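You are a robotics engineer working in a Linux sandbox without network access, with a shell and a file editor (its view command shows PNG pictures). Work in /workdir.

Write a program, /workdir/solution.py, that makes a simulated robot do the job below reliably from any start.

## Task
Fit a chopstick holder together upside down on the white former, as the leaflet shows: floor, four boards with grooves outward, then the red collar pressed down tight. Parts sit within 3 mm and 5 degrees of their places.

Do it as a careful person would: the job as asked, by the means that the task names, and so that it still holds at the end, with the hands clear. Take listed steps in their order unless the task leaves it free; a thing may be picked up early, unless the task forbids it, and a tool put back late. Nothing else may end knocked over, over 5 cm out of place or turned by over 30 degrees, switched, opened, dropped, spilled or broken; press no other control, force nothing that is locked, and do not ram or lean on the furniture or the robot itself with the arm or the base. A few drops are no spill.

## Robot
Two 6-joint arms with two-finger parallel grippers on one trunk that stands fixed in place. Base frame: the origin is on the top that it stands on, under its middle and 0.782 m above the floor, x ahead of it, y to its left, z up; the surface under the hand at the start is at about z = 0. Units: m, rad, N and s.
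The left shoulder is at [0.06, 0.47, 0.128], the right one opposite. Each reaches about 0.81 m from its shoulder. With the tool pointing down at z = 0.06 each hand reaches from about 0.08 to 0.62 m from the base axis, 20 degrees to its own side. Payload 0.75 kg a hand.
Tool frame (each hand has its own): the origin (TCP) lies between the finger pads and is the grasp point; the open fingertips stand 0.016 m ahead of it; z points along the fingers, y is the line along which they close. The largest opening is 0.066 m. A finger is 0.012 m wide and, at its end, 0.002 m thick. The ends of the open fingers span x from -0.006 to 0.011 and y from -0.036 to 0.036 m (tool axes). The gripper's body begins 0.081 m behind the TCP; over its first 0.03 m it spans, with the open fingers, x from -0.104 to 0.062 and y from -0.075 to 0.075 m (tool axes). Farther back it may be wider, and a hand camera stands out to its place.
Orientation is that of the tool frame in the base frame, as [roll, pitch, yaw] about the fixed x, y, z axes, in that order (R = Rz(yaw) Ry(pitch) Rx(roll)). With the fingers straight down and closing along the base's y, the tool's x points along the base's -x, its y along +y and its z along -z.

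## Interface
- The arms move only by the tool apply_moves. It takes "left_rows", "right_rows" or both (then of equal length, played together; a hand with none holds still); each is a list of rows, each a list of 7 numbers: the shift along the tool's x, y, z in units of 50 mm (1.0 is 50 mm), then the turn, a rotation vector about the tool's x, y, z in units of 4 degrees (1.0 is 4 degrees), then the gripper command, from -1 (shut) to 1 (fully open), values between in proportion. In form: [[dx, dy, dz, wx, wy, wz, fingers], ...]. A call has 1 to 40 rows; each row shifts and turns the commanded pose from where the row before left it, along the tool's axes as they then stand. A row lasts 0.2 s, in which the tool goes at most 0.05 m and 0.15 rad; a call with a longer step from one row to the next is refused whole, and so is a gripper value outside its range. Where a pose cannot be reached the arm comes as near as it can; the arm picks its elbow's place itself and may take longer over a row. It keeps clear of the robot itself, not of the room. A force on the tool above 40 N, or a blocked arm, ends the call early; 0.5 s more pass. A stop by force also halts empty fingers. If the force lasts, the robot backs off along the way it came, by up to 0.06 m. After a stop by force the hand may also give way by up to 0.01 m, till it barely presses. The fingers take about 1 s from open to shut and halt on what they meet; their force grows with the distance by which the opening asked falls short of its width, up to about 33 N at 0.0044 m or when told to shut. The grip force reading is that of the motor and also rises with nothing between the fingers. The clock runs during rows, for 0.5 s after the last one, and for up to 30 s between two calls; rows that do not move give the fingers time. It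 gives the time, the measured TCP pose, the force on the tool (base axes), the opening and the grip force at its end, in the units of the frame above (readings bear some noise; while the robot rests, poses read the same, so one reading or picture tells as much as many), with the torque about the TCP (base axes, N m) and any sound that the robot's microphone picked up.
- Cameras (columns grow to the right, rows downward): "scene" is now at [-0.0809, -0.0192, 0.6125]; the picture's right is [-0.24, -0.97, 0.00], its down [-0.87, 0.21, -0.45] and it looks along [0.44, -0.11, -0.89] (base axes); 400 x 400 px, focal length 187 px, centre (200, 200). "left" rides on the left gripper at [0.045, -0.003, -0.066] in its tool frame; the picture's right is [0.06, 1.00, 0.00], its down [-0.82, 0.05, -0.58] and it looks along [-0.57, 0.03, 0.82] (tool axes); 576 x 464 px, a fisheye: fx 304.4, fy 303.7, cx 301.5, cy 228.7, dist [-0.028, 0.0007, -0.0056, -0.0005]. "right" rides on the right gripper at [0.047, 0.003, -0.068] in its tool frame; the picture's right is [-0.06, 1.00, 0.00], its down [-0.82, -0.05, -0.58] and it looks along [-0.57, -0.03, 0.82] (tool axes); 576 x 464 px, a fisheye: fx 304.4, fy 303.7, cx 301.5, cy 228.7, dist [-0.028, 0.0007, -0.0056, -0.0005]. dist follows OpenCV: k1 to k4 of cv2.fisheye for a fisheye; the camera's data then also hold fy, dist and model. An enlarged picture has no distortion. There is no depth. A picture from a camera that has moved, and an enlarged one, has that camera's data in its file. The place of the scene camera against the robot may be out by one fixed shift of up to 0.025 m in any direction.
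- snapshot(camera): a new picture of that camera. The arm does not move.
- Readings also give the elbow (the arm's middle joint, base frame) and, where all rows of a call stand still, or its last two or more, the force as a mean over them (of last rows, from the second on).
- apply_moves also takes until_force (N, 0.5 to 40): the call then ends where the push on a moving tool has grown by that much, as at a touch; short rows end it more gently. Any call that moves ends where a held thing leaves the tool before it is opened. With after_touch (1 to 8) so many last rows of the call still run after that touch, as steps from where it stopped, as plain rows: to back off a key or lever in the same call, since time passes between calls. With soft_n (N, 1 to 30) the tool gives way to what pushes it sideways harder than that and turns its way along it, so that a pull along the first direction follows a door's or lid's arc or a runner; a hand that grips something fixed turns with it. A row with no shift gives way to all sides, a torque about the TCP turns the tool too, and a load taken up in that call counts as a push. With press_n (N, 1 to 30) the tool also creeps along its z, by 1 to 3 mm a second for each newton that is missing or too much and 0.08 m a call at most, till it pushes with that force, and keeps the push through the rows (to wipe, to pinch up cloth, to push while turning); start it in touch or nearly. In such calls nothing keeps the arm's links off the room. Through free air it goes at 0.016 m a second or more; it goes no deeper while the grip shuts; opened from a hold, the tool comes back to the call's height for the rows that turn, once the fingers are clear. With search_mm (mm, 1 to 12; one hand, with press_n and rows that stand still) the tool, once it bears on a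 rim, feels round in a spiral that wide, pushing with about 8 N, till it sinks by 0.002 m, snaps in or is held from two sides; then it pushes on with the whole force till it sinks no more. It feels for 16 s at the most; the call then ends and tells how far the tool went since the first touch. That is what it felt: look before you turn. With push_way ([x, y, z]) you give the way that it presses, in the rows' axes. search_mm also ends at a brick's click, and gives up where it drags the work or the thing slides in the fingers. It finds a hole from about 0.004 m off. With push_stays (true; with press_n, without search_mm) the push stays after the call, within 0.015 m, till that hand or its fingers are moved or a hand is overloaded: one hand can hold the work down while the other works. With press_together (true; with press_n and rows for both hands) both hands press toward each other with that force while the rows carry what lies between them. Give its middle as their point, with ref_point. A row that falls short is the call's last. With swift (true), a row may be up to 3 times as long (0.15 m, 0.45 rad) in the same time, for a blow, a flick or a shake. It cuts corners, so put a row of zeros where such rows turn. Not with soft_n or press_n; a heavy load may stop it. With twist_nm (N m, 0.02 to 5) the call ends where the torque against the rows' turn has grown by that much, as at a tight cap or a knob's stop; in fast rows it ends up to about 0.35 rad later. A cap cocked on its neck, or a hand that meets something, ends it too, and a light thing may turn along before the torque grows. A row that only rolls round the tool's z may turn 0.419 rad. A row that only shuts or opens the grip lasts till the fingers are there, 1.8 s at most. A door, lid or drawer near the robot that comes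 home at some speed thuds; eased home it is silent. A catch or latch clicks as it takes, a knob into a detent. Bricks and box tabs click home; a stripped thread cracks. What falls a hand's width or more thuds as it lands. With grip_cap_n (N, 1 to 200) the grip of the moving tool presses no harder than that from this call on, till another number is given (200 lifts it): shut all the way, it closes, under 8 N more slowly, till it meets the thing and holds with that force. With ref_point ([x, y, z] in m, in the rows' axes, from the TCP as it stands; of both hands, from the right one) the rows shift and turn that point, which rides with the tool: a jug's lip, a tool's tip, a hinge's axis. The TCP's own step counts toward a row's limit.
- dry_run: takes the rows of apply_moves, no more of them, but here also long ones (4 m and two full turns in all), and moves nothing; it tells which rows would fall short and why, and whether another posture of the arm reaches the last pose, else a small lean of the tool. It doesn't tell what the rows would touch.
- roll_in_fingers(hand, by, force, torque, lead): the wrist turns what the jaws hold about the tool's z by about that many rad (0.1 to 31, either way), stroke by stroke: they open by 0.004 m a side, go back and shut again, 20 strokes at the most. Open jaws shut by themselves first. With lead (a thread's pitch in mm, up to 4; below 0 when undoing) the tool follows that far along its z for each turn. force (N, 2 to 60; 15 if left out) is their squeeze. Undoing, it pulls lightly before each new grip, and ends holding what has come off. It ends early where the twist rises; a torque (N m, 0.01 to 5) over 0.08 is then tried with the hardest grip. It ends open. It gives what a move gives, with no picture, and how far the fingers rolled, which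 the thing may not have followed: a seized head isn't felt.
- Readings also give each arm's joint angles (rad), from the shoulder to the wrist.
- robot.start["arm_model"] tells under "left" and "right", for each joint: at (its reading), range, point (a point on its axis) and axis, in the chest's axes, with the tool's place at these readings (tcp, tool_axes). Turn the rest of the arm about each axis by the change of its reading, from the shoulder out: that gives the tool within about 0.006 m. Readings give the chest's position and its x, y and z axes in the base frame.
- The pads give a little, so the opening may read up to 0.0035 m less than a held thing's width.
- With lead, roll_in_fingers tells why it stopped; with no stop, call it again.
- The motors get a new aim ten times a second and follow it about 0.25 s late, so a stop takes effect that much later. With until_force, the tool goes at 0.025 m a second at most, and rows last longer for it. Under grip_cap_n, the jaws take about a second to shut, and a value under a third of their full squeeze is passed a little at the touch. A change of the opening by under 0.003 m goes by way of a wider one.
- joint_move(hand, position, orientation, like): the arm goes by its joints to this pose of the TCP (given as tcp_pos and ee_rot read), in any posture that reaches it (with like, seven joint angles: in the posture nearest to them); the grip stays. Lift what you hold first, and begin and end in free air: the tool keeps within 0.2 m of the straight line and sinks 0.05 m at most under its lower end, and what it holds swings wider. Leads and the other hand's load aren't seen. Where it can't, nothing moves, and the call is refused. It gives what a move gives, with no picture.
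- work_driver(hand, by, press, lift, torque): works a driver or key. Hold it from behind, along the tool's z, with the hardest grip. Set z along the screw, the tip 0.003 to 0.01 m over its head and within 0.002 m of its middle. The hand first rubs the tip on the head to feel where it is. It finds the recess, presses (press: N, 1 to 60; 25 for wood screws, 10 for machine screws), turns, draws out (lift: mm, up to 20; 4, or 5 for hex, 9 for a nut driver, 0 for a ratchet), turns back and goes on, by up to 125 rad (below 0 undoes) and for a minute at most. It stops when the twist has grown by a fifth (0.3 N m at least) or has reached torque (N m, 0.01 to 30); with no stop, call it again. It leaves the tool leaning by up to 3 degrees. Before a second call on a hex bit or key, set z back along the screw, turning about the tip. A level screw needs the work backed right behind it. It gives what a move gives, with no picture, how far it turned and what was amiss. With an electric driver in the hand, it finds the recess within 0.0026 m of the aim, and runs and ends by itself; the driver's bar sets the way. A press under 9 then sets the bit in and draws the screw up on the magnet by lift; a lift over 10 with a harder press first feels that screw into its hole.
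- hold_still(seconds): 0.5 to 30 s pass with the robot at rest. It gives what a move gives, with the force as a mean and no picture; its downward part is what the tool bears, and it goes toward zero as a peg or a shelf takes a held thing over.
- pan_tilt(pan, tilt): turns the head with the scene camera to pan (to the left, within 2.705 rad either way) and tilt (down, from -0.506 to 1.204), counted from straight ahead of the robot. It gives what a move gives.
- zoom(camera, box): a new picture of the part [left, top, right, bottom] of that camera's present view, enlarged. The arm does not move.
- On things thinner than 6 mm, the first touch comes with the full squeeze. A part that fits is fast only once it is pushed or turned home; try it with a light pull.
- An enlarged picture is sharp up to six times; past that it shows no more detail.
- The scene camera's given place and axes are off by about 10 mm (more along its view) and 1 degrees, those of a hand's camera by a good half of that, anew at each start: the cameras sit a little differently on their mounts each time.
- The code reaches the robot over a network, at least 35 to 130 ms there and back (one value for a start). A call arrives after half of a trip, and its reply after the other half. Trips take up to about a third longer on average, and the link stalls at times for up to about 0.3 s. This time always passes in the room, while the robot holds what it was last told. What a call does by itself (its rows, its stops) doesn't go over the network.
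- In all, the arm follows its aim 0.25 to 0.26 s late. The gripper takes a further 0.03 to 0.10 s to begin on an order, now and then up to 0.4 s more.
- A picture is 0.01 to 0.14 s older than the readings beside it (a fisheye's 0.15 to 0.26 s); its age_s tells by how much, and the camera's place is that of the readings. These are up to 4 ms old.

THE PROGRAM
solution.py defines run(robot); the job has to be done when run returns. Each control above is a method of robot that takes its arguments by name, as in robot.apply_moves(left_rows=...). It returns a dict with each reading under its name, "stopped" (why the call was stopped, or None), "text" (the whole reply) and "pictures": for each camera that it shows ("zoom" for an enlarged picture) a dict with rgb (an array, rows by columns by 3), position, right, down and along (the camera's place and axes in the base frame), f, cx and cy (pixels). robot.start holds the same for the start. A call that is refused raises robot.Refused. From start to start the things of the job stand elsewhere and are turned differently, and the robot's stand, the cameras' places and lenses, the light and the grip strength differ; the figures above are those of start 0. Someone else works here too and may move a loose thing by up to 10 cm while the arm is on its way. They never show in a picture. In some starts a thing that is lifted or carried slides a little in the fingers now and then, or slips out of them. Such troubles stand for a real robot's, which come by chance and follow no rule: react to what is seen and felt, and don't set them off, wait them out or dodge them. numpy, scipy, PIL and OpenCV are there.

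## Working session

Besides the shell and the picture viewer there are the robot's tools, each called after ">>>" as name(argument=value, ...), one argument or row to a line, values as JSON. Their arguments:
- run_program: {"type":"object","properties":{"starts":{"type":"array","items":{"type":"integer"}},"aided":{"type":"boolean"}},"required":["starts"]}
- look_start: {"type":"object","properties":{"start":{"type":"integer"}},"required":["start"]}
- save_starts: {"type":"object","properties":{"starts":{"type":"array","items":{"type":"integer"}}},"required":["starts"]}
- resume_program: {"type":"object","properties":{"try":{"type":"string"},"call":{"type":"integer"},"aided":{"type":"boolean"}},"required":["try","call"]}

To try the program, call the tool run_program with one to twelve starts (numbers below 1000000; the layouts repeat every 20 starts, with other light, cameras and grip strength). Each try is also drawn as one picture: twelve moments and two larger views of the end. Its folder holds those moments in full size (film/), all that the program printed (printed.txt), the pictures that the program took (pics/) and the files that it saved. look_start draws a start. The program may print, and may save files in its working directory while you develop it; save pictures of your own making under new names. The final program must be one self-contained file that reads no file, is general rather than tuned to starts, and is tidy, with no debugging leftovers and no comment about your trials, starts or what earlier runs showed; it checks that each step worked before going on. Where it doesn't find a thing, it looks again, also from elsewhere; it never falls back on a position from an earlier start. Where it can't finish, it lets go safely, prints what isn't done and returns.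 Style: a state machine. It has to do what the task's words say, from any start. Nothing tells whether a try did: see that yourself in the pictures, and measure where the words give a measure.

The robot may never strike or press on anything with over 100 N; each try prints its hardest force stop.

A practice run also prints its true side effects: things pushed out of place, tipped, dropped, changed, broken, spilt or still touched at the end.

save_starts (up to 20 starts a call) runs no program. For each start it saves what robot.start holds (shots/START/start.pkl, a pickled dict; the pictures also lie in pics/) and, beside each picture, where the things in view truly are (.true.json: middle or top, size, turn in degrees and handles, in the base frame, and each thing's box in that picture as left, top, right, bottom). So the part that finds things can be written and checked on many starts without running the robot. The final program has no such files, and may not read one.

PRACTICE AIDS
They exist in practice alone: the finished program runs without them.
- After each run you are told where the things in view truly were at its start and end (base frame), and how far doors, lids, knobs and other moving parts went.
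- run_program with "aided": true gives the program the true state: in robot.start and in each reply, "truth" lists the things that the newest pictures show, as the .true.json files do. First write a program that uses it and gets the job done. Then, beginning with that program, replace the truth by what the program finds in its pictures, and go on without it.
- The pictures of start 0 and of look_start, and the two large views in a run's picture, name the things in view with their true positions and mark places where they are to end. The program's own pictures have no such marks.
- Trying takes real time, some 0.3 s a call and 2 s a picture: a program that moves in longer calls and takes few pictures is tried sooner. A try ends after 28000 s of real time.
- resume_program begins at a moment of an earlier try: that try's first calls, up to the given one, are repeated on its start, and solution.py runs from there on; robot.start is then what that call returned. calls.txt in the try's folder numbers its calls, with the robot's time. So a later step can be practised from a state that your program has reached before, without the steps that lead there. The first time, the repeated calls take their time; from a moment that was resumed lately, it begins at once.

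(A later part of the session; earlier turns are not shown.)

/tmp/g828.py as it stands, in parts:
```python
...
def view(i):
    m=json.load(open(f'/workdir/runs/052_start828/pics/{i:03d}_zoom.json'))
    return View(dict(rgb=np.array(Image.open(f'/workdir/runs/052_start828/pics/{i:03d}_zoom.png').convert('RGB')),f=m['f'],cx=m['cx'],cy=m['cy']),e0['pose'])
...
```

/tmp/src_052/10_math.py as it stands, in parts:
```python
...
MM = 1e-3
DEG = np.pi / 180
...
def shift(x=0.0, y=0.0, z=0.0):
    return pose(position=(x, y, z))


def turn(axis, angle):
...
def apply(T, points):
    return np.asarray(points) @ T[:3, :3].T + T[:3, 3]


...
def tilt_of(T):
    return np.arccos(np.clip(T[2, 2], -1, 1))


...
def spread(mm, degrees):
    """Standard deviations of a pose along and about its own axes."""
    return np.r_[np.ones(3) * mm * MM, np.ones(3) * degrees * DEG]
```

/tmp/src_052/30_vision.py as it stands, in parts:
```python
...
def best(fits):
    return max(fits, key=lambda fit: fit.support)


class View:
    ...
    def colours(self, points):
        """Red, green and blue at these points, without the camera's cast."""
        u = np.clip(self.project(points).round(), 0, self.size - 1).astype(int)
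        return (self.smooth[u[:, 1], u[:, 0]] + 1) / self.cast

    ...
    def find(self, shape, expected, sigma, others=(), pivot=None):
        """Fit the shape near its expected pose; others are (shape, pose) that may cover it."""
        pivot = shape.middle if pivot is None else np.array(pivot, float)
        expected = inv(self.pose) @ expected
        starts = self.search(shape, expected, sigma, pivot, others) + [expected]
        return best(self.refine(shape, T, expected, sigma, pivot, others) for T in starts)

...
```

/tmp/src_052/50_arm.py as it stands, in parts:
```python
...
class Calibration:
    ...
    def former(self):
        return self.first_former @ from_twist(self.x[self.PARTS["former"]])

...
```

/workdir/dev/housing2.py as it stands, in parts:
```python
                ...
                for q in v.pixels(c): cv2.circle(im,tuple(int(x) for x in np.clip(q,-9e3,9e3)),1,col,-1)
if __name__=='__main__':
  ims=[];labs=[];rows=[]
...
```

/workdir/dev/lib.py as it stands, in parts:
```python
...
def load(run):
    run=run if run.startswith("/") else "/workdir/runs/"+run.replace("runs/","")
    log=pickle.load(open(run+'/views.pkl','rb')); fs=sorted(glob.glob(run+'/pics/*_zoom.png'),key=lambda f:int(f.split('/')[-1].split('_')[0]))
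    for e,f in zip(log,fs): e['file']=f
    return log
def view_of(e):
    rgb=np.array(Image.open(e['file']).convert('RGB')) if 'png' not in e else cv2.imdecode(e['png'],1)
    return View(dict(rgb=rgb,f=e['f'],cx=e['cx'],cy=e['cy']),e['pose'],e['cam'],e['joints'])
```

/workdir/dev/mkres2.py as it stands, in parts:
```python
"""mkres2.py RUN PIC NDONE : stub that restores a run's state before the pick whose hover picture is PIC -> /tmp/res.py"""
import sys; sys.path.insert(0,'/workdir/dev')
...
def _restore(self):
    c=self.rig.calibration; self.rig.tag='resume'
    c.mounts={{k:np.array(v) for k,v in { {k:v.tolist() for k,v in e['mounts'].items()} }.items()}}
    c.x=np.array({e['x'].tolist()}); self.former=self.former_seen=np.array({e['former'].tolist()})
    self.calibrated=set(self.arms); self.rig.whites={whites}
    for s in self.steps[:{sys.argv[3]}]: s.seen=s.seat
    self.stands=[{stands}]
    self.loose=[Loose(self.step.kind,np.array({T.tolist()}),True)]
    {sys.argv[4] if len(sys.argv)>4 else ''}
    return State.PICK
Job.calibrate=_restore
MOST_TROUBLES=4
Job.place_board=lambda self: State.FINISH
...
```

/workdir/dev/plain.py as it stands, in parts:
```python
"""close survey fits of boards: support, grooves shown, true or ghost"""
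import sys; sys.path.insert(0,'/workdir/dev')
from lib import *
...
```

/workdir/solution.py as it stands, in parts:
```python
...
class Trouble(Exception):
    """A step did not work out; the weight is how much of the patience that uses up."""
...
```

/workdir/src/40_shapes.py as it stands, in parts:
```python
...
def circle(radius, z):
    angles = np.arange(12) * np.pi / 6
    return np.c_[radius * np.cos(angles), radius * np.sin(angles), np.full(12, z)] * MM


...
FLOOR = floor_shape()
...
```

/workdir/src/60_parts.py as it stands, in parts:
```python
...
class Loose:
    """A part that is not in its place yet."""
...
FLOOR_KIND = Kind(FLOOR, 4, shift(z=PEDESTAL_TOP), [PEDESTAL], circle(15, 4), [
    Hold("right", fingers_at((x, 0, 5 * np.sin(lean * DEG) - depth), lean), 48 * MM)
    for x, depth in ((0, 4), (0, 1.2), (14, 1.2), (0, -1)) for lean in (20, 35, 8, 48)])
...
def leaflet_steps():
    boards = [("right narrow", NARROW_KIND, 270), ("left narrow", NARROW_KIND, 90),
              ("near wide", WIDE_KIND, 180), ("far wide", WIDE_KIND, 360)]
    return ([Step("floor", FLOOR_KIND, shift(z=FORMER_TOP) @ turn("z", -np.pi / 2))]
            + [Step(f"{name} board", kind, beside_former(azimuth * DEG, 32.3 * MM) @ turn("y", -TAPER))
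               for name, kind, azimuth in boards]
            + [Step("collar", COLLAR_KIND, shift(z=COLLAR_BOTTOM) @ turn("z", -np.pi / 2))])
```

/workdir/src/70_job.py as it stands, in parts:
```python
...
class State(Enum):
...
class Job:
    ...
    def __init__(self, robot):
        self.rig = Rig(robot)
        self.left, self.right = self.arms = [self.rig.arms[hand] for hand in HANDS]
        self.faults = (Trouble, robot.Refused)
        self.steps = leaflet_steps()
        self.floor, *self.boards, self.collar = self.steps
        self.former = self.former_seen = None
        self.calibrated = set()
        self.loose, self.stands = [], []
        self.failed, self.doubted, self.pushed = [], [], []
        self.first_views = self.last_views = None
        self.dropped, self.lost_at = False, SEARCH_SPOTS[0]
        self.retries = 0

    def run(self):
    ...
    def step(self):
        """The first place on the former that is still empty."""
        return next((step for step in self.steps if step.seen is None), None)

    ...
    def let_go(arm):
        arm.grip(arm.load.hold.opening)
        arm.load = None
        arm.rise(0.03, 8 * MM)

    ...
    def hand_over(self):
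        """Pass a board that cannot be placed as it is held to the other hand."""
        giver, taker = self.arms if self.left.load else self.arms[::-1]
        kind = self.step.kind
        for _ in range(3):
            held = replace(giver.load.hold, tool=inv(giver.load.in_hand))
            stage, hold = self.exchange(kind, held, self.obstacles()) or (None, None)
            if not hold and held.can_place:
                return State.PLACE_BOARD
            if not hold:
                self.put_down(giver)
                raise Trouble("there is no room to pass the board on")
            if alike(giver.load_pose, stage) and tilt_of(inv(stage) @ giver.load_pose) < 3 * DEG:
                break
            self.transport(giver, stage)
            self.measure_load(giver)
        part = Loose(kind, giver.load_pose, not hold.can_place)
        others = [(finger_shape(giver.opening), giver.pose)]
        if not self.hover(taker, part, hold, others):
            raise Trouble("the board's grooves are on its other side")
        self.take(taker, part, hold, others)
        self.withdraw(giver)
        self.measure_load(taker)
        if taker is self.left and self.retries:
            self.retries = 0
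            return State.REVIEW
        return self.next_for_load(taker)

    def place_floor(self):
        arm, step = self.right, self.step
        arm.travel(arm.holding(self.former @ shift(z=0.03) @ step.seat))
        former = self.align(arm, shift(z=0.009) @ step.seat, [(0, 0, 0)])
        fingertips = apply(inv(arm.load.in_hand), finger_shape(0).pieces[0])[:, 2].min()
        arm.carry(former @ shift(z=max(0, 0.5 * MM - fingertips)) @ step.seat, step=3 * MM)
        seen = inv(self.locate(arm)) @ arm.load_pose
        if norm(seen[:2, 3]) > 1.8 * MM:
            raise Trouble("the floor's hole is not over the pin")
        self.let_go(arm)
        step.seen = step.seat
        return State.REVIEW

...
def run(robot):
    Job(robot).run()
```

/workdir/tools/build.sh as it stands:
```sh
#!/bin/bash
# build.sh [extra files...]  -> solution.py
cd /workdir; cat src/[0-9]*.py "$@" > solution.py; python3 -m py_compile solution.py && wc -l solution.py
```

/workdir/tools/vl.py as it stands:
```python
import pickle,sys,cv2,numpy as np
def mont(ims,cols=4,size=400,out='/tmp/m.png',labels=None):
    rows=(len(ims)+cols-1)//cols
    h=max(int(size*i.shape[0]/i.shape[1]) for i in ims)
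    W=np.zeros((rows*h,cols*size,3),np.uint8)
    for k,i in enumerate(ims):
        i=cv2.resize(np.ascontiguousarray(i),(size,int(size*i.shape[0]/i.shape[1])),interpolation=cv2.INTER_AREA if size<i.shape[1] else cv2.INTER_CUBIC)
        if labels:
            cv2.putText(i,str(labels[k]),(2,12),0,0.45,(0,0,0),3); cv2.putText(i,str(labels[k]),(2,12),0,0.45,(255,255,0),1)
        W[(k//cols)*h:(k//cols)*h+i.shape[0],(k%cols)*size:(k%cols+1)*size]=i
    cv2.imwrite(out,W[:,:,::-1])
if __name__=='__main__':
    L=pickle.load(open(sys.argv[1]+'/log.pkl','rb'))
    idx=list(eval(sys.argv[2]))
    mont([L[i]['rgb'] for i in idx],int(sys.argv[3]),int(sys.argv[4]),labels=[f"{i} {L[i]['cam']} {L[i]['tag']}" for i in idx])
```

```bash
cd /workdir; sed -n 1,360p src/50_arm.py; ls runs/*/views.pkl | wc -l
```

```text
# ---------------------------------------------------------------- the arms

DOWN = pose(np.diag([-1.0, 1.0, -1.0]))
CLEAR_HEIGHT = 0.15
ROW_UNITS = spread(50, 4)
SMALLEST_STEP = 0.005  # in row units; the arm does not follow less


class Trouble(Exception):
    """A step did not work out; the weight is how much of the patience that uses up."""

    def __init__(self, reason, weight=1):
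        super().__init__(reason)
        self.weight = weight


class Linkage:
    """One arm's geometry: waist, shoulder, elbow and a roll-pitch-roll wrist."""

    LOWEST = np.array([-3.0, -1.55, 0.2, -2.2, 0.25, -3.0])
    HIGHEST = np.array([3.0, 1.41, 2.8, 2.2, 2.18, 3.0])

    def __init__(self, model, chest):
        points = np.array(model["point"])
        self.shoulder = points[1] + chest
        self.upper = norm(points[3] - points[1])
        self.fore = norm(points[5] - points[3])
        self.hand = norm(model["tcp"] - points[5])

    def frames(self, q):
        """Elbow, wrist and tool poses."""
        elbow = shift(*self.shoulder) @ turn("z", q[0]) @ turn("y", q[1]) @ shift(z=self.upper)
        wrist = elbow @ turn("y", q[2]) @ shift(z=self.fore) @ turn("z", q[3])
        return elbow, wrist, wrist @ turn("y", q[4]) @ turn("z", q[5]) @ shift(z=self.hand)

    def forward(self, q):
        return self.frames(q)[2]

    def joints(self, T):
        w = T[:3, 3] - self.hand * T[:3, 2] - self.shoulder
        waist = np.arctan2(w[1], w[0])
        bend = (w @ w - self.upper ** 2 - self.fore ** 2) / (2 * self.upper * self.fore)
        elbow = np.arccos(np.clip(bend, -1, np.cos(self.LOWEST[2])))
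        shoulder = np.arctan2(np.hypot(w[0], w[1]), w[2]) - np.arctan2(
            self.fore * np.sin(elbow), self.upper + self.fore * np.cos(elbow))
        M = (turn("z", waist) @ turn("y", shoulder + elbow)).T @ T
        return np.array([waist, shoulder, elbow, np.arctan2(M[1, 2], M[0, 2]),
                         np.arccos(np.clip(M[2, 2], -1, 1)), np.arctan2(M[2, 1], -M[2, 0])])

    def allows(self, q):
        return ((q > self.LOWEST + 0.04) & (q < self.HIGHEST - 0.04)).all()

    def gravity(self, q):
        """Roughly, the torques (N m) that the arm's own weight puts on its joints."""
        elbow, wrist, tool = self.frames(q)
        hand = apply(tool, (-0.015, 0, -0.11))
        e, w = elbow[:3, 3], wrist[:3, 3]
        at_wrist = 7 * (hand - w)
        at_elbow = at_wrist + 11 * (w - e)
        at_shoulder = at_elbow + 19 * (e - self.shoulder)
        levers = np.array([at_shoulder, at_elbow, at_wrist, at_wrist, at_wrist])
        axes = np.array([elbow[:3, 1], elbow[:3, 1], wrist[:3, 2], wrist[:3, 1], tool[:3, 2]])
        return np.r_[0, levers[:, 0] * axes[:, 1] - levers[:, 1] * axes[:, 0]]


class Calibration:
    """Joint offsets, sag, camera mounts and the former's pose, from sightings of it and of the fingers."""

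    PARTS = {"left": slice(0, 18), "right": slice(18, 36), "scene": slice(36, 42), "former": slice(42, 48)}

    def __init__(self, linkages, mounts, scene):
        self.linkages, self.mounts = linkages, dict(mounts, scene=scene)
        arm = np.r_[np.array([1, 1, 1, 3, 3, 5]) * DEG, np.array([0.01, 1, 1, 8, 8, 8]) * 1e-3,
                    spread([4, 4, 9], 0.8)]
        self.sigma = np.r_[arm, arm, spread(18, 1.2), spread([100, 100, 0.7], [0.1, 0.1, 20])]
        self.x = np.zeros(48)
        self.first_former = np.eye(4)
        self.sightings = []

    def joint_error(self, hand, q):
        x = self.x[self.PARTS[hand]]
        return x[:6] + x[6:12] * self.linkages[hand].gravity(q)

    def tool(self, hand, q):
        return self.linkages[hand].forward(q + self.joint_error(hand, q))

    def mount(self, camera):
        return self.mounts[camera] @ from_twist(self.x[self.PARTS[camera]][-6:])

    def camera(self, camera, q):
        return self.mount(camera) if camera == "scene" else self.tool(camera, q) @ self.mount(camera)

    @property
    def former(self):
        return self.first_former @ from_twist(self.x[self.PARTS["former"]])

    def set_former(self, T):
        """Begin anew with a former that stands about there."""
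        self.first_former = T
        self.x[self.PARTS["former"]] = 0
        self.sightings = [s for s in self.sightings if s["thing"] != "former"]

    def add(self, thing, fit):
        slack = spread(0.15, 0.15) if thing == "fingers" else spread(0.25, 0.1)
        covariance = inv(fit.information + np.diag(spread(50, 20) ** -2)) + np.diag(slack ** 2)
        self.sightings.append({"thing": thing, "camera": fit.view.camera, "q": fit.view.joints, "at": None,
                               "seen": fit.in_camera, "weight": np.linalg.cholesky(inv(covariance)).T})
        self.solve()

    def miss(self, s):
        if s["thing"] == "fingers":
            expected = inv(self.mount(s["camera"]))
        else:
            expected = inv(self.camera(s["camera"], s["q"])) @ self.former
        return s["weight"] @ to_twist(inv(s["seen"]) @ expected)

    def linearise(self, s):
        s["at"], s["miss"], s["slope"] = self.x.copy(), self.miss(s), np.zeros((6, len(self.x)))
        for i in np.r_[self.PARTS[s["camera"]], self.PARTS["former"]]:
            self.x[i] += 1e-6
            s["slope"][:, i] = (self.miss(s) - s["miss"]) / 1e-6
            self.x[i] -= 1e-6

    def solve(self):
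        for _ in range(8):
            normal, pull = np.diag(self.sigma ** -2), -self.x / self.sigma ** 2
            for s in self.sightings:
                fresh = s["at"] is None
                if fresh or np.abs(self.x - s["at"]).max() > 0.004:
                    self.linearise(s)
                miss = s["miss"] + s["slope"] @ (self.x - s["at"])
                weight = 1.0 if fresh else 1 / (1 + miss @ miss / 36)
                normal += weight * s["slope"].T @ s["slope"]
                pull -= weight * s["slope"].T @ miss
            self.x += np.linalg.solve(normal, pull)


class Arm:
    """Moves one hand to true poses, making up for joint offsets and friction."""

    def __init__(self, rig, name, linkage):
        self.rig, self.name, self.linkage = rig, name, linkage
        self.aim, self.aim_known = self.read_pose(), False
        self.fingers = WIDEST
        self.load = None
        self.lag_up = np.array([2.5, -2.0, 0.0, 3.5, 3.0, 3.0]) * 1e-3
        self.lag_down = np.array([-2.0, -24.0, -15.0, -3.5, -4.0, -3.5]) * 1e-3

    def reading(self, key):
        return self.rig.state[f"{self.name}_{key}"]

    def read_pose(self):
        return pose(Rotation.from_euler("xyz", self.reading("ee_rot")).as_matrix(), self.reading("tcp_pos"))

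    @property
    def joints(self):
        return self.linkage.joints(self.read_pose())

    @property
    def pose(self):
        return self.rig.calibration.tool(self.name, self.joints)

    @property
    def opening(self):
        return self.reading("opening")

    @property
    def load_pose(self):
        return self.pose @ self.load.in_hand

    @property
    def has_lost_load(self):
        return self.load and self.opening < self.load.hold.width / 2

    def joints_for(self, T):
        """The joint readings at which the tool truly has this pose."""
        q = self.linkage.joints(T)
        error = self.rig.calibration.joint_error
        return q - error(self.name, q - error(self.name, q))

    def reaches(self, *poses):
        return all(self.linkage.allows(self.joints_for(T)) for T in poses)

    def line(self, A, B, step):
        """Poses along the straight way or, where the wrist cannot follow that, along the joints' own way."""
        M = inv(A) @ B
        roll = yaw_of(M)
        swing = to_twist(M @ turn("z", -roll))[3:]
        for roll in (roll, roll - np.sign(roll) * 2 * np.pi):
            count = int(max(norm(M[:3, 3]) / step, (norm(swing) + abs(roll)) / 0.12)) + 1
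            poses = [A @ from_twist(s * np.r_[M[:3, 3], swing]) @ turn("z", s * roll)
                     for s in np.arange(count + 1) / count]
            joints = wrap(np.array([self.joints_for(T) for T in poses]))
            if np.abs(np.diff(joints, axis=0)).max() < 0.6:
                return poses[1:]
        count = int(max(norm(M[:3, 3]) / step, np.abs(joints[-1] - joints[0]).max() / 0.1)) + 2
        return [self.rig.calibration.tool(self.name, q) for q in np.linspace(joints[0], joints[-1], count)[1:]]

    def take_aim(self):
        """Command the pose that the arm has, so that it is known where the next rows begin."""
        with suppress(self.rig.robot.Refused):
            aim = self.read_pose()
            self.rig.state = self.rig.robot.joint_move(
                hand=self.name, position=self.reading("tcp_pos"), orientation=self.reading("ee_rot"),
                like=self.reading("joint angles"))
            self.aim, self.aim_known = aim, True

    def send(self, aims, rest=1):
        """Play commanded poses as rows; a stop or a lost load is trouble."""
        if not self.aim_known:
            self.take_aim()
        rows, fingers = [], float(np.clip(2 * self.fingers / WIDEST - 1, -1, 1))
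        for aim in aims:
            v = to_twist(inv(self.aim) @ aim)
            count = int(max(norm(v[:3]) / 0.048, norm(v[3:]) / 0.145)) + 1
            for left in range(count, 0, -1):
                row = to_twist(inv(self.aim) @ aim) / left / ROW_UNITS
                row[np.abs(row) < SMALLEST_STEP] = 0
                self.aim = self.aim @ from_twist(row * ROW_UNITS)
                rows.append([*row.tolist(), fingers])
        rows += [[0.0] * 6 + [fingers]] * rest
        for first in range(0, len(rows), 40):
            reply = self.rig.robot.apply_moves(**{f"{self.name}_rows": rows[first:first + 40]})
            self.rig.state = reply
            if reply["stopped"] or "out of reach" in reply["text"]:
                self.aim, self.aim_known = self.read_pose(), "commanded pose is now" in reply["text"]
                raise Trouble(reply["stopped"] or f"the {self.name} arm fell short")
            if self.has_lost_load:
                raise Trouble(f"the part has slipped out of the {self.name} hand")

    def move(self, *goals, step=25 * MM, rest=1):
        """Go through the poses in straight lines, each joint's command leading it by its friction."""
        q, here, aims = self.joints, self.pose, []
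        lead = np.clip(self.linkage.joints(self.aim) - q, self.lag_down, self.lag_up)
        for goal in goals:
            for T in self.line(here, goal, step):
                wanted = np.clip(self.joints_for(T), Linkage.LOWEST, Linkage.HIGHEST)
                lead = np.clip(lead + 3 * wrap(wanted - q), self.lag_down, self.lag_up)
                aims.append(self.linkage.forward(wanted + lead))
                q = wanted
            here = goal
        self.send(aims, rest)
        surprise = np.clip(wrap(q - self.joints), -0.008, 0.008)
        for lag in (self.lag_up, self.lag_down):
            lag += 0.2 * surprise * (lead == lag)
        self.lag_up = np.maximum(self.lag_up, self.lag_down + 0.002)

    def off(self, goal, points):
        """The largest miss of these tool points: sideways, or half the one in height."""
        miss = apply(self.pose, points) - apply(goal, points)
        return max(norm(miss[:, :2], axis=1).max(), np.abs(miss[:, 2]).max() / 2)

    def settle(self, goal, points=(FINGERTIP,), within=0.7 * MM, tries=10):
        """Nudge the joints till these tool points are where the goal has them."""
        wanted = self.joints_for(goal)
        for tried in range(tries):
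            if self.off(goal, points) < within * (1 + tried / tries):
                return
            q = self.joints
            lead = np.clip(self.linkage.joints(self.aim) - q, self.lag_down - 0.012, self.lag_up + 0.012)
            lead = np.clip(lead + wrap(wanted - q) * (2, 4, 3, 0.5, 0.5, 0.5),
                           np.minimum(lead, self.lag_down + 0.002), np.maximum(lead, self.lag_up - 0.002))
            self.send([self.linkage.forward(wanted + lead)])

    def grip(self, opening):
        self.fingers = opening
        self.send([], rest=3)

    def raised(self, T):
        """The pose, lifted till the hand and its load pass over everything on the bench."""
        points = np.concatenate(HAND.pieces)
        if self.load:
            points = np.r_[points, apply(self.load.in_hand, self.load.shape.points)]
        return shift(z=max(0, CLEAR_HEIGHT - apply(T, points)[:, 2].min())) @ T

    def travel(self, goal):
        """Straight up, across at a safe height, straight down."""
        start = self.raised(self.pose)
        if apart(start, self.pose) > 5 * MM:
            self.move(start)
        self.take_aim()
        self.move(start, *map(self.raised, self.line(start, self.raised(goal), 0.04)), goal, step=0.042)
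        if self.off(goal, [FINGERTIP]) > 0.02:
            raise Trouble(f"the {self.name} hand did not get there")

    def rise(self, height, step=10 * MM):
        self.move(shift(z=height) @ self.pose, step=step)

    def holding(self, T):
        """The tool's pose that gives the load this one."""
        return T @ inv(self.load.in_hand)

    def carry(self, *poses, **options):
        self.move(*map(self.holding, poses), **options)

    def bring(self, T, points):
        """Carry the load to a pose nearby, with care for these points of it."""
        self.carry(T, step=8 * MM)
        self.settle(self.holding(T), apply(self.load.in_hand, points), 0.6 * MM)


class Rig:
    """The robot: its arms, its cameras and what is known of their errors."""

    def __init__(self, robot):
        self.robot, self.state = robot, robot.start
        self.lenses = robot.start["pictures"]
        self.whites = {camera: [] for camera in self.lenses}
        chest = np.array(robot.start["chest position"])
        linkages = {hand: Linkage(robot.start["arm_model"][hand], chest) for hand in HANDS}
        self.arms = {hand: Arm(self, hand, linkages[hand]) for hand in HANDS}
        self.body = [(TRUNK, np.eye(4))] + [(ARM_BASE, shift(*linkages[hand].shoulder[:2])) for hand in HANDS]
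        mounts = {hand: inv(self.arms[hand].read_pose()) @ self.stated_pose(self.lenses[hand]) for hand in HANDS}
        self.calibration = Calibration(linkages, mounts, self.stated_pose(self.lenses["scene"]))

    @staticmethod
    def stated_pose(picture):
        u, _, v = np.linalg.svd(np.c_[picture["right"], picture["down"], picture["along"]])
        return pose(u @ v, picture["position"])

    def box(self, camera, in_camera, margin):
        """The square of the camera's whole view that holds the points and a margin (rad) round them."""
        lens = self.lenses[camera]
        side = np.maximum(norm(in_camera[:, :2], axis=1, keepdims=True), 1e-9)
        angle = np.minimum(np.arctan2(side, in_camera[:, 2:]), 1.2)
        radius = angle if lens.get("model") == "fisheye" else np.tan(angle)
        size = np.array(lens["rgb"].shape[1::-1])
        u = np.clip(in_camera[:, :2] / side * radius * lens["f"] + (lens["cx"], lens["cy"]), 0, size)
        half = np.clip(np.ptp(u, axis=0).max() / 2 + margin * lens["f"], size[0] / 12, 0.4 * size[1])
        middle = np.clip((u.min(0) + u.max(0)) / 2, half, size - half)
        return np.r_[middle - half, middle + half].round().tolist()

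    def look(self, camera, points, margin=0.06):
        """An enlarged picture of these points, with the camera's true pose."""
        arm = self.arms.get(camera)
        expected = self.calibration.camera(camera, arm and arm.joints)
        box = self.box(camera, apply(inv(expected), np.atleast_2d(points)), margin)
        picture = self.robot.zoom(camera=camera, box=box)["pictures"]["zoom"]
        q = arm and arm.linkage.joints(self.stated_pose(picture) @ inv(self.calibration.mounts[camera]))
        cast = np.median(self.whites[camera] or [1.0], axis=0)
        return View(picture, self.calibration.camera(camera, q), camera, q, cast)

    def tool_in(self, view):
        """The pose of the hand that took the picture."""
        return view.pose @ inv(self.calibration.mount(view.camera))

    def mask_fingers(self, view):
        for piece in finger_shape(self.arms[view.camera].opening).pieces:
            view.mask(apply(self.tool_in(view), piece))
        return view

    def learn(self, thing, fit):
        """Calibrate on a sighting; the former's white top also tells the camera's colour cast."""
        if thing == "former":
            white = np.median(fit.view.colours(apply(fit.pose, circle(15, 114))), axis=0) * fit.view.cast
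            self.whites[fit.view.camera].append(white / white.mean())
        self.calibration.add(thing, fit)
        fit.view.pose = self.calibration.camera(fit.view.camera, fit.view.joints)
120
```

```bash
cd /workdir; cat > dev/top.py <<'EOF'
import sys; sys.path.insert(0,'/workdir/dev')
from lib import *
from multiprocessing import Pool
seat0=leaflet_steps()[0].seat
def top(view,former):
    seat=former@seat0
    guesses = [seat @ turn("z", way) @ shift(7 * MM, 0, 4 * MM) @ turn("y", 13 * DEG) @ turn("z", -way) for way in np.arange(0, 360, 45) * DEG]
    fit = best(view.find(FLOOR, T, spread([4, 4, 1], [4, 4, 10])) for T in guesses)
    r,g,b=np.median(view.colours(apply(fit.pose,FLOOR_KIND.top)),axis=0)
    return fit.support,r/b,np.degrees(tilt_of(fit.pose))
def one(run):
    try: log=load(run)
    except Exception as ex: return None
    es=[e for e in log if e['tag']=='calibrate' and e['cam']=='scene' and 'file' in e and e['fits'] and len(e['fits'])==1 and e['f']>1000]
    if not es: return None
    e=es[0]; f=e['fits'][0]; v=view_of(e); v.pose=f['pose']; F=f['pose']@f['in_camera']
    w=np.median(v.colours(apply(F,circle(15,114))),axis=0); v.cast=w/w.mean()
    return (run.split('/')[-1],)+top(v,F)
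if __name__=='__main__':
    runs=sorted(r[:-10] for r in glob.glob('/workdir/runs/*/views.pkl'))[-80:]
    with Pool(6) as p:
        R=[r for r in p.map(one,runs) if r]
    R.sort(key=lambda r:-r[1])
    print(len(R))
    for r in R[:12]: print(r[0],'%.2f %.2f %.1f'%r[1:])
    print('max colour',max(r[2] for r in R))
EOF
nproc; OMP_NUM_THREADS=1 python3 dev/top.py
```

```text
2
50
033_start407 0.79 1.00 0.5
035_start507 0.78 1.00 4.8
033_start409 0.78 1.00 4.9
042_start612 0.78 1.00 3.4
033_start412 0.78 1.00 1.3
026_start303 0.77 1.00 1.3
042_start755 0.77 1.00 3.4
042_start797 0.77 1.00 2.1
031_start315 0.76 1.00 5.0
031_start316 0.76 1.00 0.5
033_start408 0.76 1.00 4.0
035_start405 0.76 1.00 1.4
max colour 1.0056674
```

```bash
cd /workdir; ls runs/052_start828; sed -n 70,130p runs/052_start828/calls.txt | cut -c1-150; cat runs/052_start828/printed.txt | head -30; grep -n ">>" runs/053_start828/out.txt
```

```text
calls.txt
film
film.png
pics
printed.txt
solution.py
70 110.0 s zoom
71 111.8 s apply_moves
72 113.8 s apply_moves
73 113.9 s zoom
74 115.7 s apply_moves
75 116.5 s joint_move
76 121.8 s apply_moves
77 121.9 s zoom
78 123.5 s apply_moves
79 124.5 s apply_moves
80 124.6 s zoom
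81 125.8 s apply_moves
82 125.9 s zoom
83 127.9 s apply_moves
84 129.7 s apply_moves
85 130.5 s joint_move
86 136.1 s apply_moves
87 136.3 s zoom
88 137.2 s joint_move
89 139.1 s apply_moves
90 139.2 s zoom
91 140.2 s joint_move
92 145.2 s apply_moves
93 145.3 s zoom
94 146.3 s joint_move
95 150.9 s apply_moves
96 151.1 s zoom
97 151.2 s zoom
98 151.3 s zoom
99 151.8 s zoom
100 153.9 s zoom
101 154.2 s zoom
102 154.5 s zoom
103 154.8 s zoom
104 155.1 s zoom
105 155.3 s zoom
106 155.7 s zoom
107 155.9 s zoom
108 157.0 s zoom
109 157.3 s zoom
110 160.1 s zoom
111 170.2 s joint_move
112 174.6 s apply_moves
113 174.7 s zoom
114 178.5 s joint_move
115 180.1 s apply_moves
116 180.2 s zoom
117 184.2 s joint_move
118 188.8 s apply_moves
119 188.9 s zoom
120 193.0 s joint_move
121 195.6 s apply_moves
122 195.7 s zoom
123 199.7 s joint_move
124 207.0 s apply_moves
125 207.8 s joint_move
126 210.6 s apply_moves
127 210.7 s zoom
128 214.4 s joint_move
129 219.1 s apply_moves
130 219.2 s zoom
Trouble in SURVEY: the floor is not to be seen
Trouble in PUSH_FREE: the floor could not be gripped and was pushed aside
Trouble in SURVEY: the floor is not to be seen
Trouble in SURVEY: the floor is not to be seen
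Trouble in SURVEY: the floor is not to be seen
Not in place: floor, right narrow board, left narrow board, near wide board, far wide board, collar.
1:>> calibrate floor call 1 pic 0 t 0.0
38:>> survey floor call 40 pic 12 t 74.9
150:>> pick floor call 64 pic 33 t 86.9
159:>> place_floor floor call 79 pic 37 t 116.0
174:>> review right narrow board call 89 pic 40 t 127.5
178:>> pick right narrow board call 93 pic 41 t 132.0
187:>> place_board right narrow board call 108 pic 45 t 151.0
214:>> review left narrow board call 131 pic 51 t 180.7
222:>> lean_board left narrow board call 135 pic 52 t 184.6
225:>> review left narrow board call 144 pic 52 t 205.8
233:>> pick left narrow board call 147 pic 53 t 208.5
242:>> hand_over left narrow board call 161 pic 57 t 234.8
254:>> finish left narrow board call 185 pic 62 t 272.0
```

```bash
cd /workdir; python3 dev/mkres2.py 053_start828 33 1 && python3 - <<'EOF'
import re
s=open('/tmp/res.py').read()
s=re.sub(r"    self.loose=\[Loose.*\n","",s)
s=s.replace("return State.PICK","return State.REVIEW").replace("MOST_TROUBLES=4","MOST_TROUBLES=8")
open('/tmp/res.py','w').write(s)
EOF
cut -c1-140 /tmp/res.py; bash tools/build.sh /tmp/res.py dev/hooks.py
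```

```text
def _restore(self):
    c=self.rig.calibration; self.rig.tag='resume'
    c.mounts={k:np.array(v) for k,v in {'left': [[0.0599712435260047, -0.8182213089859469, -0.5717668576187921, 0.04737770071438491], [0.998
    c.x=np.array([0.010072848131009839, -0.00398065171199203, 0.00765662268428896, -0.016916604322438963, 0.017045329550708532, 0.0411511981
    self.calibrated=set(self.arms); self.rig.whites={'left': [[1.0481491088867188, 1.006636381149292, 0.945214569568634], [1.020180821418762
    for s in self.steps[:1]: s.seen=s.seat
    self.stands=[(PEDESTAL, np.array([[0.9996488575495383, 0.014373841625169451, -0.02226104842181112, 0.20117239387933622], [-0.01460610780
    
    return State.REVIEW
Job.calibrate=_restore
MOST_TROUBLES=8
Job.place_board=lambda self: State.FINISH
Job.finish=lambda self: None
_ri=Rig.__init__
def _ri2(self,robot):
    for c in ('left','right','scene'): robot.start['pictures'].update(robot.snapshot(camera=c)['pictures'])
    _ri(self,robot)
Rig.__init__=_ri2
2085 solution.py
```

>>> resume_program(
  try="052_start828",
  call=84,
)

```text
start 828: the program ran to its end; ended at 247 s after 107 calls; force stops 0; side effects: holder narrow is still touched; picture: runs/054_start828/film.png
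truly, at the start (base frame, m): narrow side board middle [0.18, 0.173, 0.068], turned -91.0 degrees; narrow side board middle [0.38, -0.293, 0.068], turned -93.0 degrees; wide side board middle [0.34, 0.171, 0.068], turned -91.0 degrees; wide side board middle [0.26, 0.172, 0.068], turned -91.0 degrees; floor piece middle [0.204, 0.078, 0.028], turned -91.0 degrees; clamping collar middle [0.172, -0.305, 0.018], turned 143.0 degrees; gluing former middle [0.275, -0.1, 0.06], turned -90.0 degrees; holder leaflet middle [0.546, -0.041, 0.133], turned -93.0 degrees; rough wooden holder middle [0.32, 0.34, 0.032], turned -162.0 degrees; rough wooden holder middle [0.235, 0.32, 0.032], turned -160.0 degrees; rough wooden holder middle [0.405, 0.365, 0.032], turned -157.0 degrees; parts board middle [0.255, 0.127, 0.014], turned -91.0 degrees; rough wooden holder middle [0.53, 0.3, 0.059], turned -62.0 degrees; rough wooden holder middle [0.3, 0.49, 0.032], turned -110.0 degrees; rough wooden holder middle [0.475, -0.331, 0.059], turned -82.0 degrees; parts board middle [0.294, -0.324, 0.014], turned -93.0 degrees
truly, at the end (base frame, m): narrow side board middle [0.18, 0.173, 0.068], turned -91.0 degrees; narrow side board middle [0.38, -0.293, 0.115], turned -92.0 degrees; wide side board middle [0.34, 0.171, 0.068], turned -91.0 degrees; wide side board middle [0.26, 0.172, 0.068], turned -91.0 degrees; floor piece middle [0.275, -0.1, 0.116], turned 0.0 degrees; clamping collar middle [0.172, -0.305, 0.018], turned 143.0 degrees; rough wooden holder middle [0.475, -0.331, 0.059], turned -82.0 degrees; parts board middle [0.294, -0.324, 0.014], turned -93.0 degrees; mounted sanding disc middle [0.485, -0.472, 0.05], turned -4.0 degrees; sanding pad middle [0.485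, -0.483, 0.049], turned to -0.0 degrees (shut 0.0, open 360.0); gluing former middle [0.275, -0.1, 0.06], turned -90.0 degrees; rough wooden holder middle [0.32, 0.34, 0.032], turned -162.0 degrees; rough wooden holder middle [0.235, 0.32, 0.032], turned -160.0 degrees; rough wooden holder middle [0.3, 0.49, 0.032], turned -110.0 degrees; grinder switch middle [0.398, -0.546, 0.068], slid to -0.0 (shut 0.0, open 0.012); rough wooden holder middle [0.405, 0.365, 0.032], turned -157.0 degrees
truly, parts that move: grinder switch slides from 0 (shut) to 12 (open) mm: -0 at the start, -0 to -0 on the way, -0 at the end; sanding pad turns from 0 (shut) to 360 (open) degrees: -0 at the start, -0 to -0 on the way, -0 at the end
```

```bash
cd /workdir; grep -v "^    \. pic" runs/054_start828/out.txt | cut -c1-220; grep "FLOOR" runs/054_start828/out.txt | head -20 | cut -c1-150
```

```text
>> calibrate floor call 4 pic 0 t 129.7
>> review right narrow board call 4 pic 0 t 129.7
   REVIEW 
>> survey floor call 13 pic 3 t 145.7
   LOOSE [('FLOOR', '[273.3 -94.0 120.3 | -11.6 -9.0 -88.3]', True), ('NARROW', '[178.5 175.6 7.6 | -0.3 -0.4 179.3]', False), ('NARROW', '[378.6 -295.8 8.4 | -0.7 0.5 176.8]', False), ('WIDE', '[340.4 173.6 7.4 | -0.6 -
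>> pick floor call 39 pic 23 t 163.2
    ~ settle right 0.7 -> 0.7 in 2 call 45
    ~ settle right 1.5 -> 0.9 in 2 call 49
    # grip right 47.0 F 28.0 moved [-0.1 -0.1 -0.5 | 0.0 -0.1 -0.0] call 51
>> place_floor floor call 53 pic 27 t 192.4
    = held vs seat [-0.5 0.3 26.1 | -0.1 -0.4 0.2] [0.3, 1.8, 1.4]
    ~ settle right 1.3 -> 0.5 in 1 call 58
    = held vs seat [0.2 -0.4 7.9 | -0.1 -0.1 -0.0] [-1.3, -2.0, 0.1]
    = held vs seat [0.1 0.2 5.9 | 0.1 0.0 -0.3] [-0.7, -0.8, 1.7]
    # grip right 65.8 F 0.0 moved [0.3 0.2 0.4 | 0.0 0.0 0.0] call 62
>> review right narrow board call 63 pic 30 t 203.1
   REVIEW [0.0 0.0 -0.0|0.0 0.0 0.0]
>> survey right narrow board call 73 pic 33 t 213.9
   LOOSE [('NARROW', '[178.2 175.3 8.2 | -0.3 -0.4 179.3]', False), ('NARROW', '[378.5 -295.7 8.6 | -0.7 0.6 176.8]', False), ('WIDE', '[340.6 173.7 7.1 | -0.6 -0.4 179.4]', False), ('WIDE', '[259.2 174.3 8.1 | -0.6 -0.3
>> pick right narrow board call 96 pic 54 t 219.9
    ~ settle right 0.8 -> 0.6 in 1 call 101
    ~ settle right 0.7 -> 0.7 in 1 call 104
    # grip right 48.1 F 27.7 moved [0.9 -0.4 2.6 | 0.1 0.5 -0.2] call 106
   SLID NARROW pic 57 [ 1.03 -0.51 -3.03] [-0.22  0.86 -0.12] tips now [ 4.93 -0.11 91.61]
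>> place_board right narrow board call 108 pic 58 t 246.9
>> finish right narrow board call 108 pic 58 t 246.9
cpu 26 s, 58 pictures
    . pic 0 right FLOOR sup 0.51 d [0.0 -0.0 0.2 | -0.3 0.1 -0.2]
    . pic 1 right FLOOR sup 0.53 d [0.6 -1.9 0.1 | -1.3 1.3 -0.2]
    . pic 2 right FLOOR sup 0.49 d [-0.5 -0.6 -0.2 | 0.1 -0.3 -0.1]
    . pic 6 scene FLOOR sup 0.55 d [-14.3 -0.4 0.1 | -0.4 -9.6 1.6]
    . pic 6 scene FLOOR sup 0.59 d [-11.9 -5.4 -0.2 | 4.8 -8.5 1.0]
    . pic 6 scene FLOOR sup 0.90 d [-6.1 -6.1 0.1 | 12.5 -12.6 0.5]
    . pic 6 scene FLOOR sup 0.94 d [-0.9 -3.2 0.2 | 9.4 -4.8 0.6]
    . pic 6 scene FLOOR sup 0.94 d [1.2 1.8 0.4 | 0.6 -1.3 1.6]
    . pic 6 scene FLOOR sup 0.94 d [-0.9 6.4 0.5 | -8.4 -4.7 2.8]
    . pic 6 scene FLOOR sup 0.90 d [-6.2 7.9 0.5 | -12.2 -12.1 3.4]
    . pic 6 scene FLOOR sup 0.59 d [-12.1 5.3 0.3 | -1.7 -6.6 3.1]
    . pic 7 right FLOOR sup 0.94 d [0.5 -0.8 2.4 | -1.9 0.8 -0.1]
    . pic 6 scene FLOOR sup 0.93 d [-0.3 -1.4 0.4 | 1.1 -0.5 0.1]
   LOOSE [('FLOOR', '[273.3 -94.0 120.3 | -11.6 -9.0 -88.3]', True), ('NARROW', '[178.5 175.6 7.6 | -0.3 -0.4 179.3]', False), ('NARROW', '[378.6 -295
    . pic 23 right FLOOR sup 0.95 d [0.2 0.3 -0.7 | 1.2 -2.0 -0.1]
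    . pic 24 right FLOOR sup 0.91 d [-0.2 -0.3 -0.4 | 0.0 0.2 0.0]
    . pic 25 right FLOOR sup 0.90 d [-0.2 -0.0 0.2 | 0.1 0.2 -0.1]
    . pic 26 right FLOOR sup 0.92 d [-0.5 -0.3 -0.1 | -0.3 -0.1 -0.1]
    . pic 26 right FLOOR sup 0.92 d [-0.6 -0.3 -0.1 | -0.3 -0.1 -0.1]
    . pic 27 right FLOOR sup 0.90 d [-0.1 0.0 -0.0 | 0.1 0.0 -0.0]
```

View /workdir/runs/054_start828/film.png

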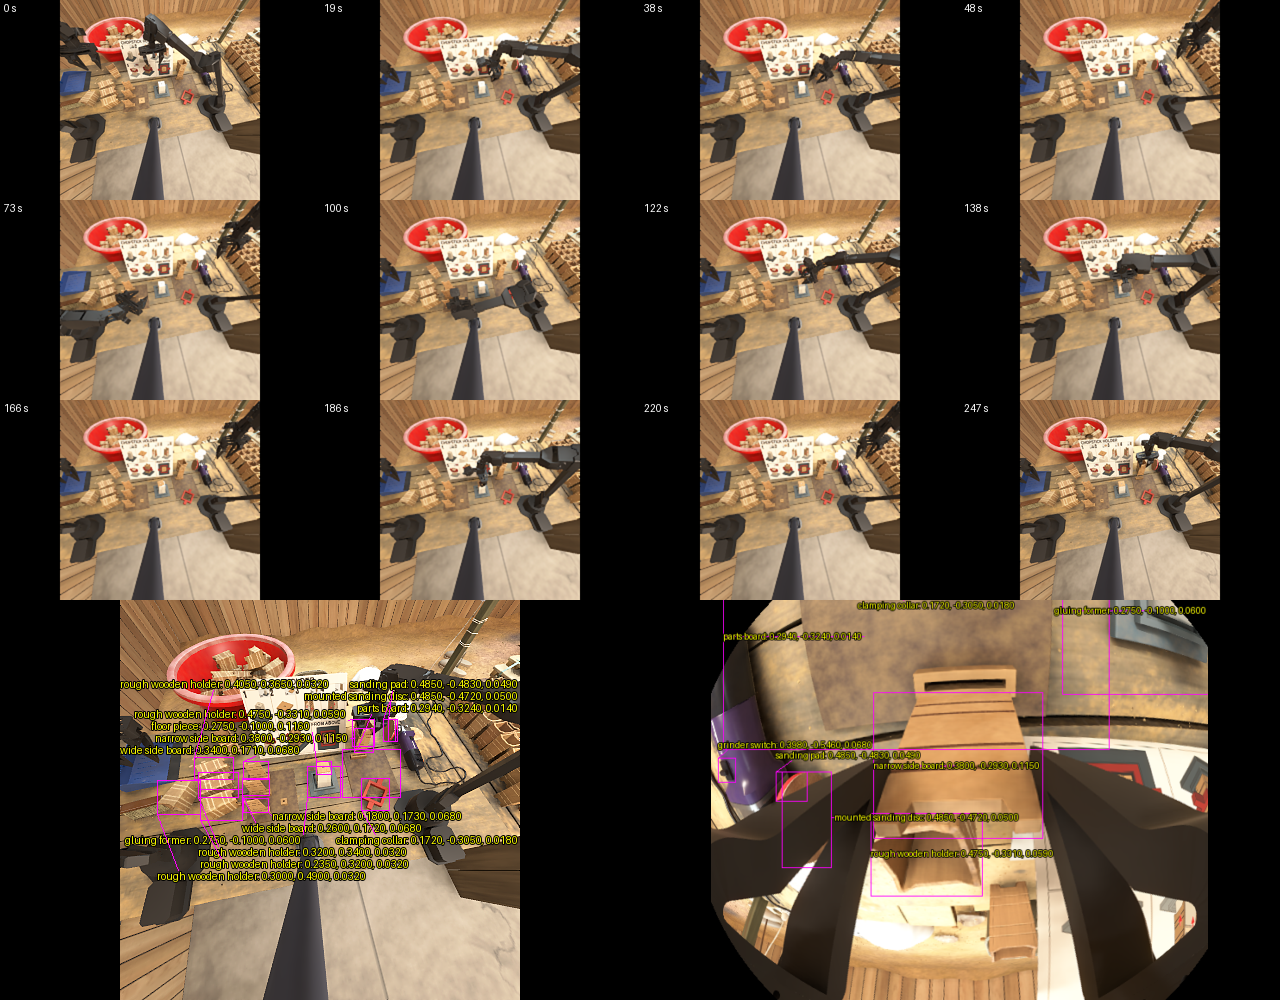

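```bash
cd /workdir; python3 - <<'EOF'
p='src/70_job.py'; s=open(p).read()
old='''            raise Trouble("the floor's hole is not over the pin")
        self.let_go(arm)
        step.seen = step.seat
'''
new='''            raise Trouble("the floor's hole is not over the pin")
        self.let_go(arm)
        step.seen, self.dropped = step.seat, False
'''
assert old in s
open(p,'w').write(s.replace(old,new))
EOF
bash tools/build.sh; awk 'length>120' solution.py | wc -l; grep -nE "open\(|pickle|truth|_LOG|import " solution.py; cp solution.py /tmp/solution_055.py; rm -rf /tmp/src_055; cp -r src /tmp/src_055; sed -n 1,40p solution.py; cat src/60_parts.py
```

```text
1985 solution.py
0
7:from contextlib import suppress
8:from dataclasses import dataclass, replace
9:from enum import Enum, auto
10:from functools import cache, cached_property
11:from itertools import chain, islice, product
13:import cv2
14:import numpy as np
15:from scipy.spatial import ConvexHull
16:from scipy.spatial.transform import Rotation
"""Fits a chopstick holder together on its former: floor, four boards, collar.

Things are found by fitting edge models to enlarged pictures. Both arms are first calibrated on the
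former. The right hand puts every part in its place; the left hand passes it the boards that it
cannot reach. Class Job is the state machine.
"""
from contextlib import suppress
from dataclasses import dataclass, replace
from enum import Enum, auto
from functools import cache, cached_property
from itertools import chain, islice, product

import cv2
import numpy as np
from scipy.spatial import ConvexHull
from scipy.spatial.transform import Rotation

MM = 1e-3
DEG = np.pi / 180
UP = np.array([0, 0, 1])
HANDS = ("left", "right")
inv = np.linalg.inv
norm = np.linalg.norm


# ---------------------------------------------------------------- poses (4 x 4 matrices)

def pose(rotation=None, position=(0, 0, 0)):
    T = np.eye(4)
    if rotation is not None:
        T[:3, :3] = rotation
    T[:3, 3] = position
    return T


def shift(x=0.0, y=0.0, z=0.0):
    return pose(position=(x, y, z))


def turn(axis, angle):


# ---------------------------------------------------------------- where parts rest, belong and are held

def fingers_at(point, lean, camera_side=1):
    """The tool with its fingertips at a point (mm), leaning toward +x, its camera on side +x or -x."""
    return (shift(*np.array(point) * MM) @ turn("y", lean * DEG) @ turn("z", np.pi * (camera_side > 0))
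            @ DOWN @ shift(*-FINGERTIP))


@dataclass(eq=False)
class Hold:
    """A way for a hand to grip a part: the tool's pose in the part's frame and its width there."""
    hand: str
    tool: np.ndarray
    width: float
    can_place: bool = True
    behind: bool = False

    @property
    def opening(self):
        return min(WIDEST, self.width + 22 * MM)


@dataclass(eq=False)
class Push:
    """A push on a part, in the part's frame; its merit counts as so much room round the part afterwards."""
    spot: np.ndarray
    way: np.ndarray
    length: float
    merit: float


@dataclass(eq=False)
class Kind:
    """A kind of part."""
    shape: Shape
    symmetry: int  # how many yaws leave it the same
    rest: np.ndarray  # its height on the tray
    stands: list  # the shapes that hold it there
    top: np.ndarray  # points that show from above when it is in its place
    holds: list  # best first

    @property
    def is_board(self):
        return self.symmetry == 1

    @cached_property
    def pushes(self):
        """On each side, the face first; a board's wide end at a corner, so that it swings off what it touches."""
        shape, pushes = self.shape, []
        for way in np.r_[np.eye(3), -np.eye(3)]:
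            spot = shape.middle - way * np.ptp(shape.points, axis=0) / 2
            if self.is_board and way[2] > 0:
                pushes += [Push(spot + (0, y, 0), way, 0.045, 0.006) for y in (-0.022, 0.022)]
            else:
                pushes.append(Push(spot, way, 0.025, 0.04 * abs(way[shape.thin_axis])))
        return pushes

    def stands_at(self, T):
        return [(stand, T) for stand in self.stands]


@dataclass(eq=False)
class Loose:
    """A part that is not in its place yet."""
    kind: Kind
    pose: np.ndarray
    odd: bool


@dataclass(eq=False)
class Load:
    """A part in a hand: its pose there, and where it was taken."""
    shape: Shape
    hold: Hold
    in_hand: np.ndarray
    origin: np.ndarray


@dataclass(eq=False)
class Step:
    """A place on the former, and where the part in it was last seen (both in the former's frame)."""
    name: str
    kind: Kind
    seat: np.ndarray
    seen: np.ndarray = None
    went_missing: bool = False
    pushes: int = 0

    @property
    def miss(self):
        """The twist from the seat to the part, about the part's middle."""
        middle = shift(*self.kind.shape.middle)
        return to_twist(inv(self.seat @ middle) @ self.seen @ middle)

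    @property
    def stands_off(self):
        """Whether a board is there but does not lean on the former."""
        return self.seen is not None and self.miss[4] > 1.3 * DEG

    @property
    def seated(self):
        return self.seen is not None and norm(self.miss[:3]) < 3 * MM and norm(self.miss[3:]) < 5 * DEG


def board_kind(shape):
    def holds(hand, x, z, lean, side):
        width = 2 * (shape.points[:, 1].max() - TAPER * z * MM)
        return [Hold(hand, turn("z", np.pi * behind) @ fingers_at((x, 0, z), lean, side), width,
                     lean < 10 and not behind, behind) for behind in (False, True)]

    def from_a_face(hand, z):
        leans = [(62, -1), (80, -1), (45, -1), (62, 1), (90, 1), (100, -1), (45, 1), (110, 1), (120, -1)]
        return [hold for lean, side in leans
                for hold in holds(hand, 5 * abs(np.cos(lean * DEG)) - 2.9, z, lean, side)]

    tops, tops_from_behind = zip(*(holds("right", x, z, lean, 1)
                                   for x, z, lean in ((3, 96, 6), (2, 101, 5), (1.5, 106, 4), (1, 110, 4))))
    return Kind(shape, 1, shift(z=TRAY_TOP), [RACK], block([0], (-9, -3, 3, 9), [109]),
                [*tops, *holds("left", -5, 73, 62, -1), *from_a_face("left", 75), *holds("left", -1, 71, 58, -1),
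                 *tops_from_behind, *from_a_face("right", 96), *from_a_face("right", 108)])


@cache
def holds_beside(kind, held):
    """The other hand's holds that leave room for this one."""
    return [hold for hold in kind.holds
            if hold.hand != held.hand and HAND.gap(held.tool, [(HAND, hold.tool)]) > 3 * MM]


FLOOR_KIND = Kind(FLOOR, 4, shift(z=PEDESTAL_TOP), [PEDESTAL], circle(15, 4), [
    Hold("right", fingers_at((x, 0, 5 * np.sin(lean * DEG) - depth), lean), 48 * MM)
    for x, depth in ((0, 4), (0, 1.2), (14, 1.2), (0, -1)) for lean in (20, 35, 8, 48)])
COLLAR_KIND = Kind(COLLAR, 2, shift(z=TRAY_TOP), [], square(39, 18), [
    Hold("right", fingers_at((x, 0, 3), lean), 21.6 * MM) for x, lean in ((61, 0), (60, 20), (64, -15))])
NARROW_KIND = board_kind(NARROW)
WIDE_KIND = board_kind(WIDE)

BOARD_ENDS = np.array([[0, 0, 0], [0, 0, 0.1]])
COLLAR_BOTTOM = 61.8 * MM  # where it has wedged the boards tight


def beside_former(azimuth, radius, z=PLATE_TOP):
    """An upright board in the former's frame, grooves outward."""
    return turn("z", azimuth) @ shift(radius, 0, z)


def leaflet_steps():
    boards = [("right narrow", NARROW_KIND, 270), ("left narrow", NARROW_KIND, 90),
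              ("near wide", WIDE_KIND, 180), ("far wide", WIDE_KIND, 360)]
    return ([Step("floor", FLOOR_KIND, shift(z=FORMER_TOP) @ turn("z", -np.pi / 2))]
            + [Step(f"{name} board", kind, beside_former(azimuth * DEG, 32.3 * MM) @ turn("y", -TAPER))
               for name, kind, azimuth in boards]
            + [Step("collar", COLLAR_KIND, shift(z=COLLAR_BOTTOM) @ turn("z", -np.pi / 2))])
```

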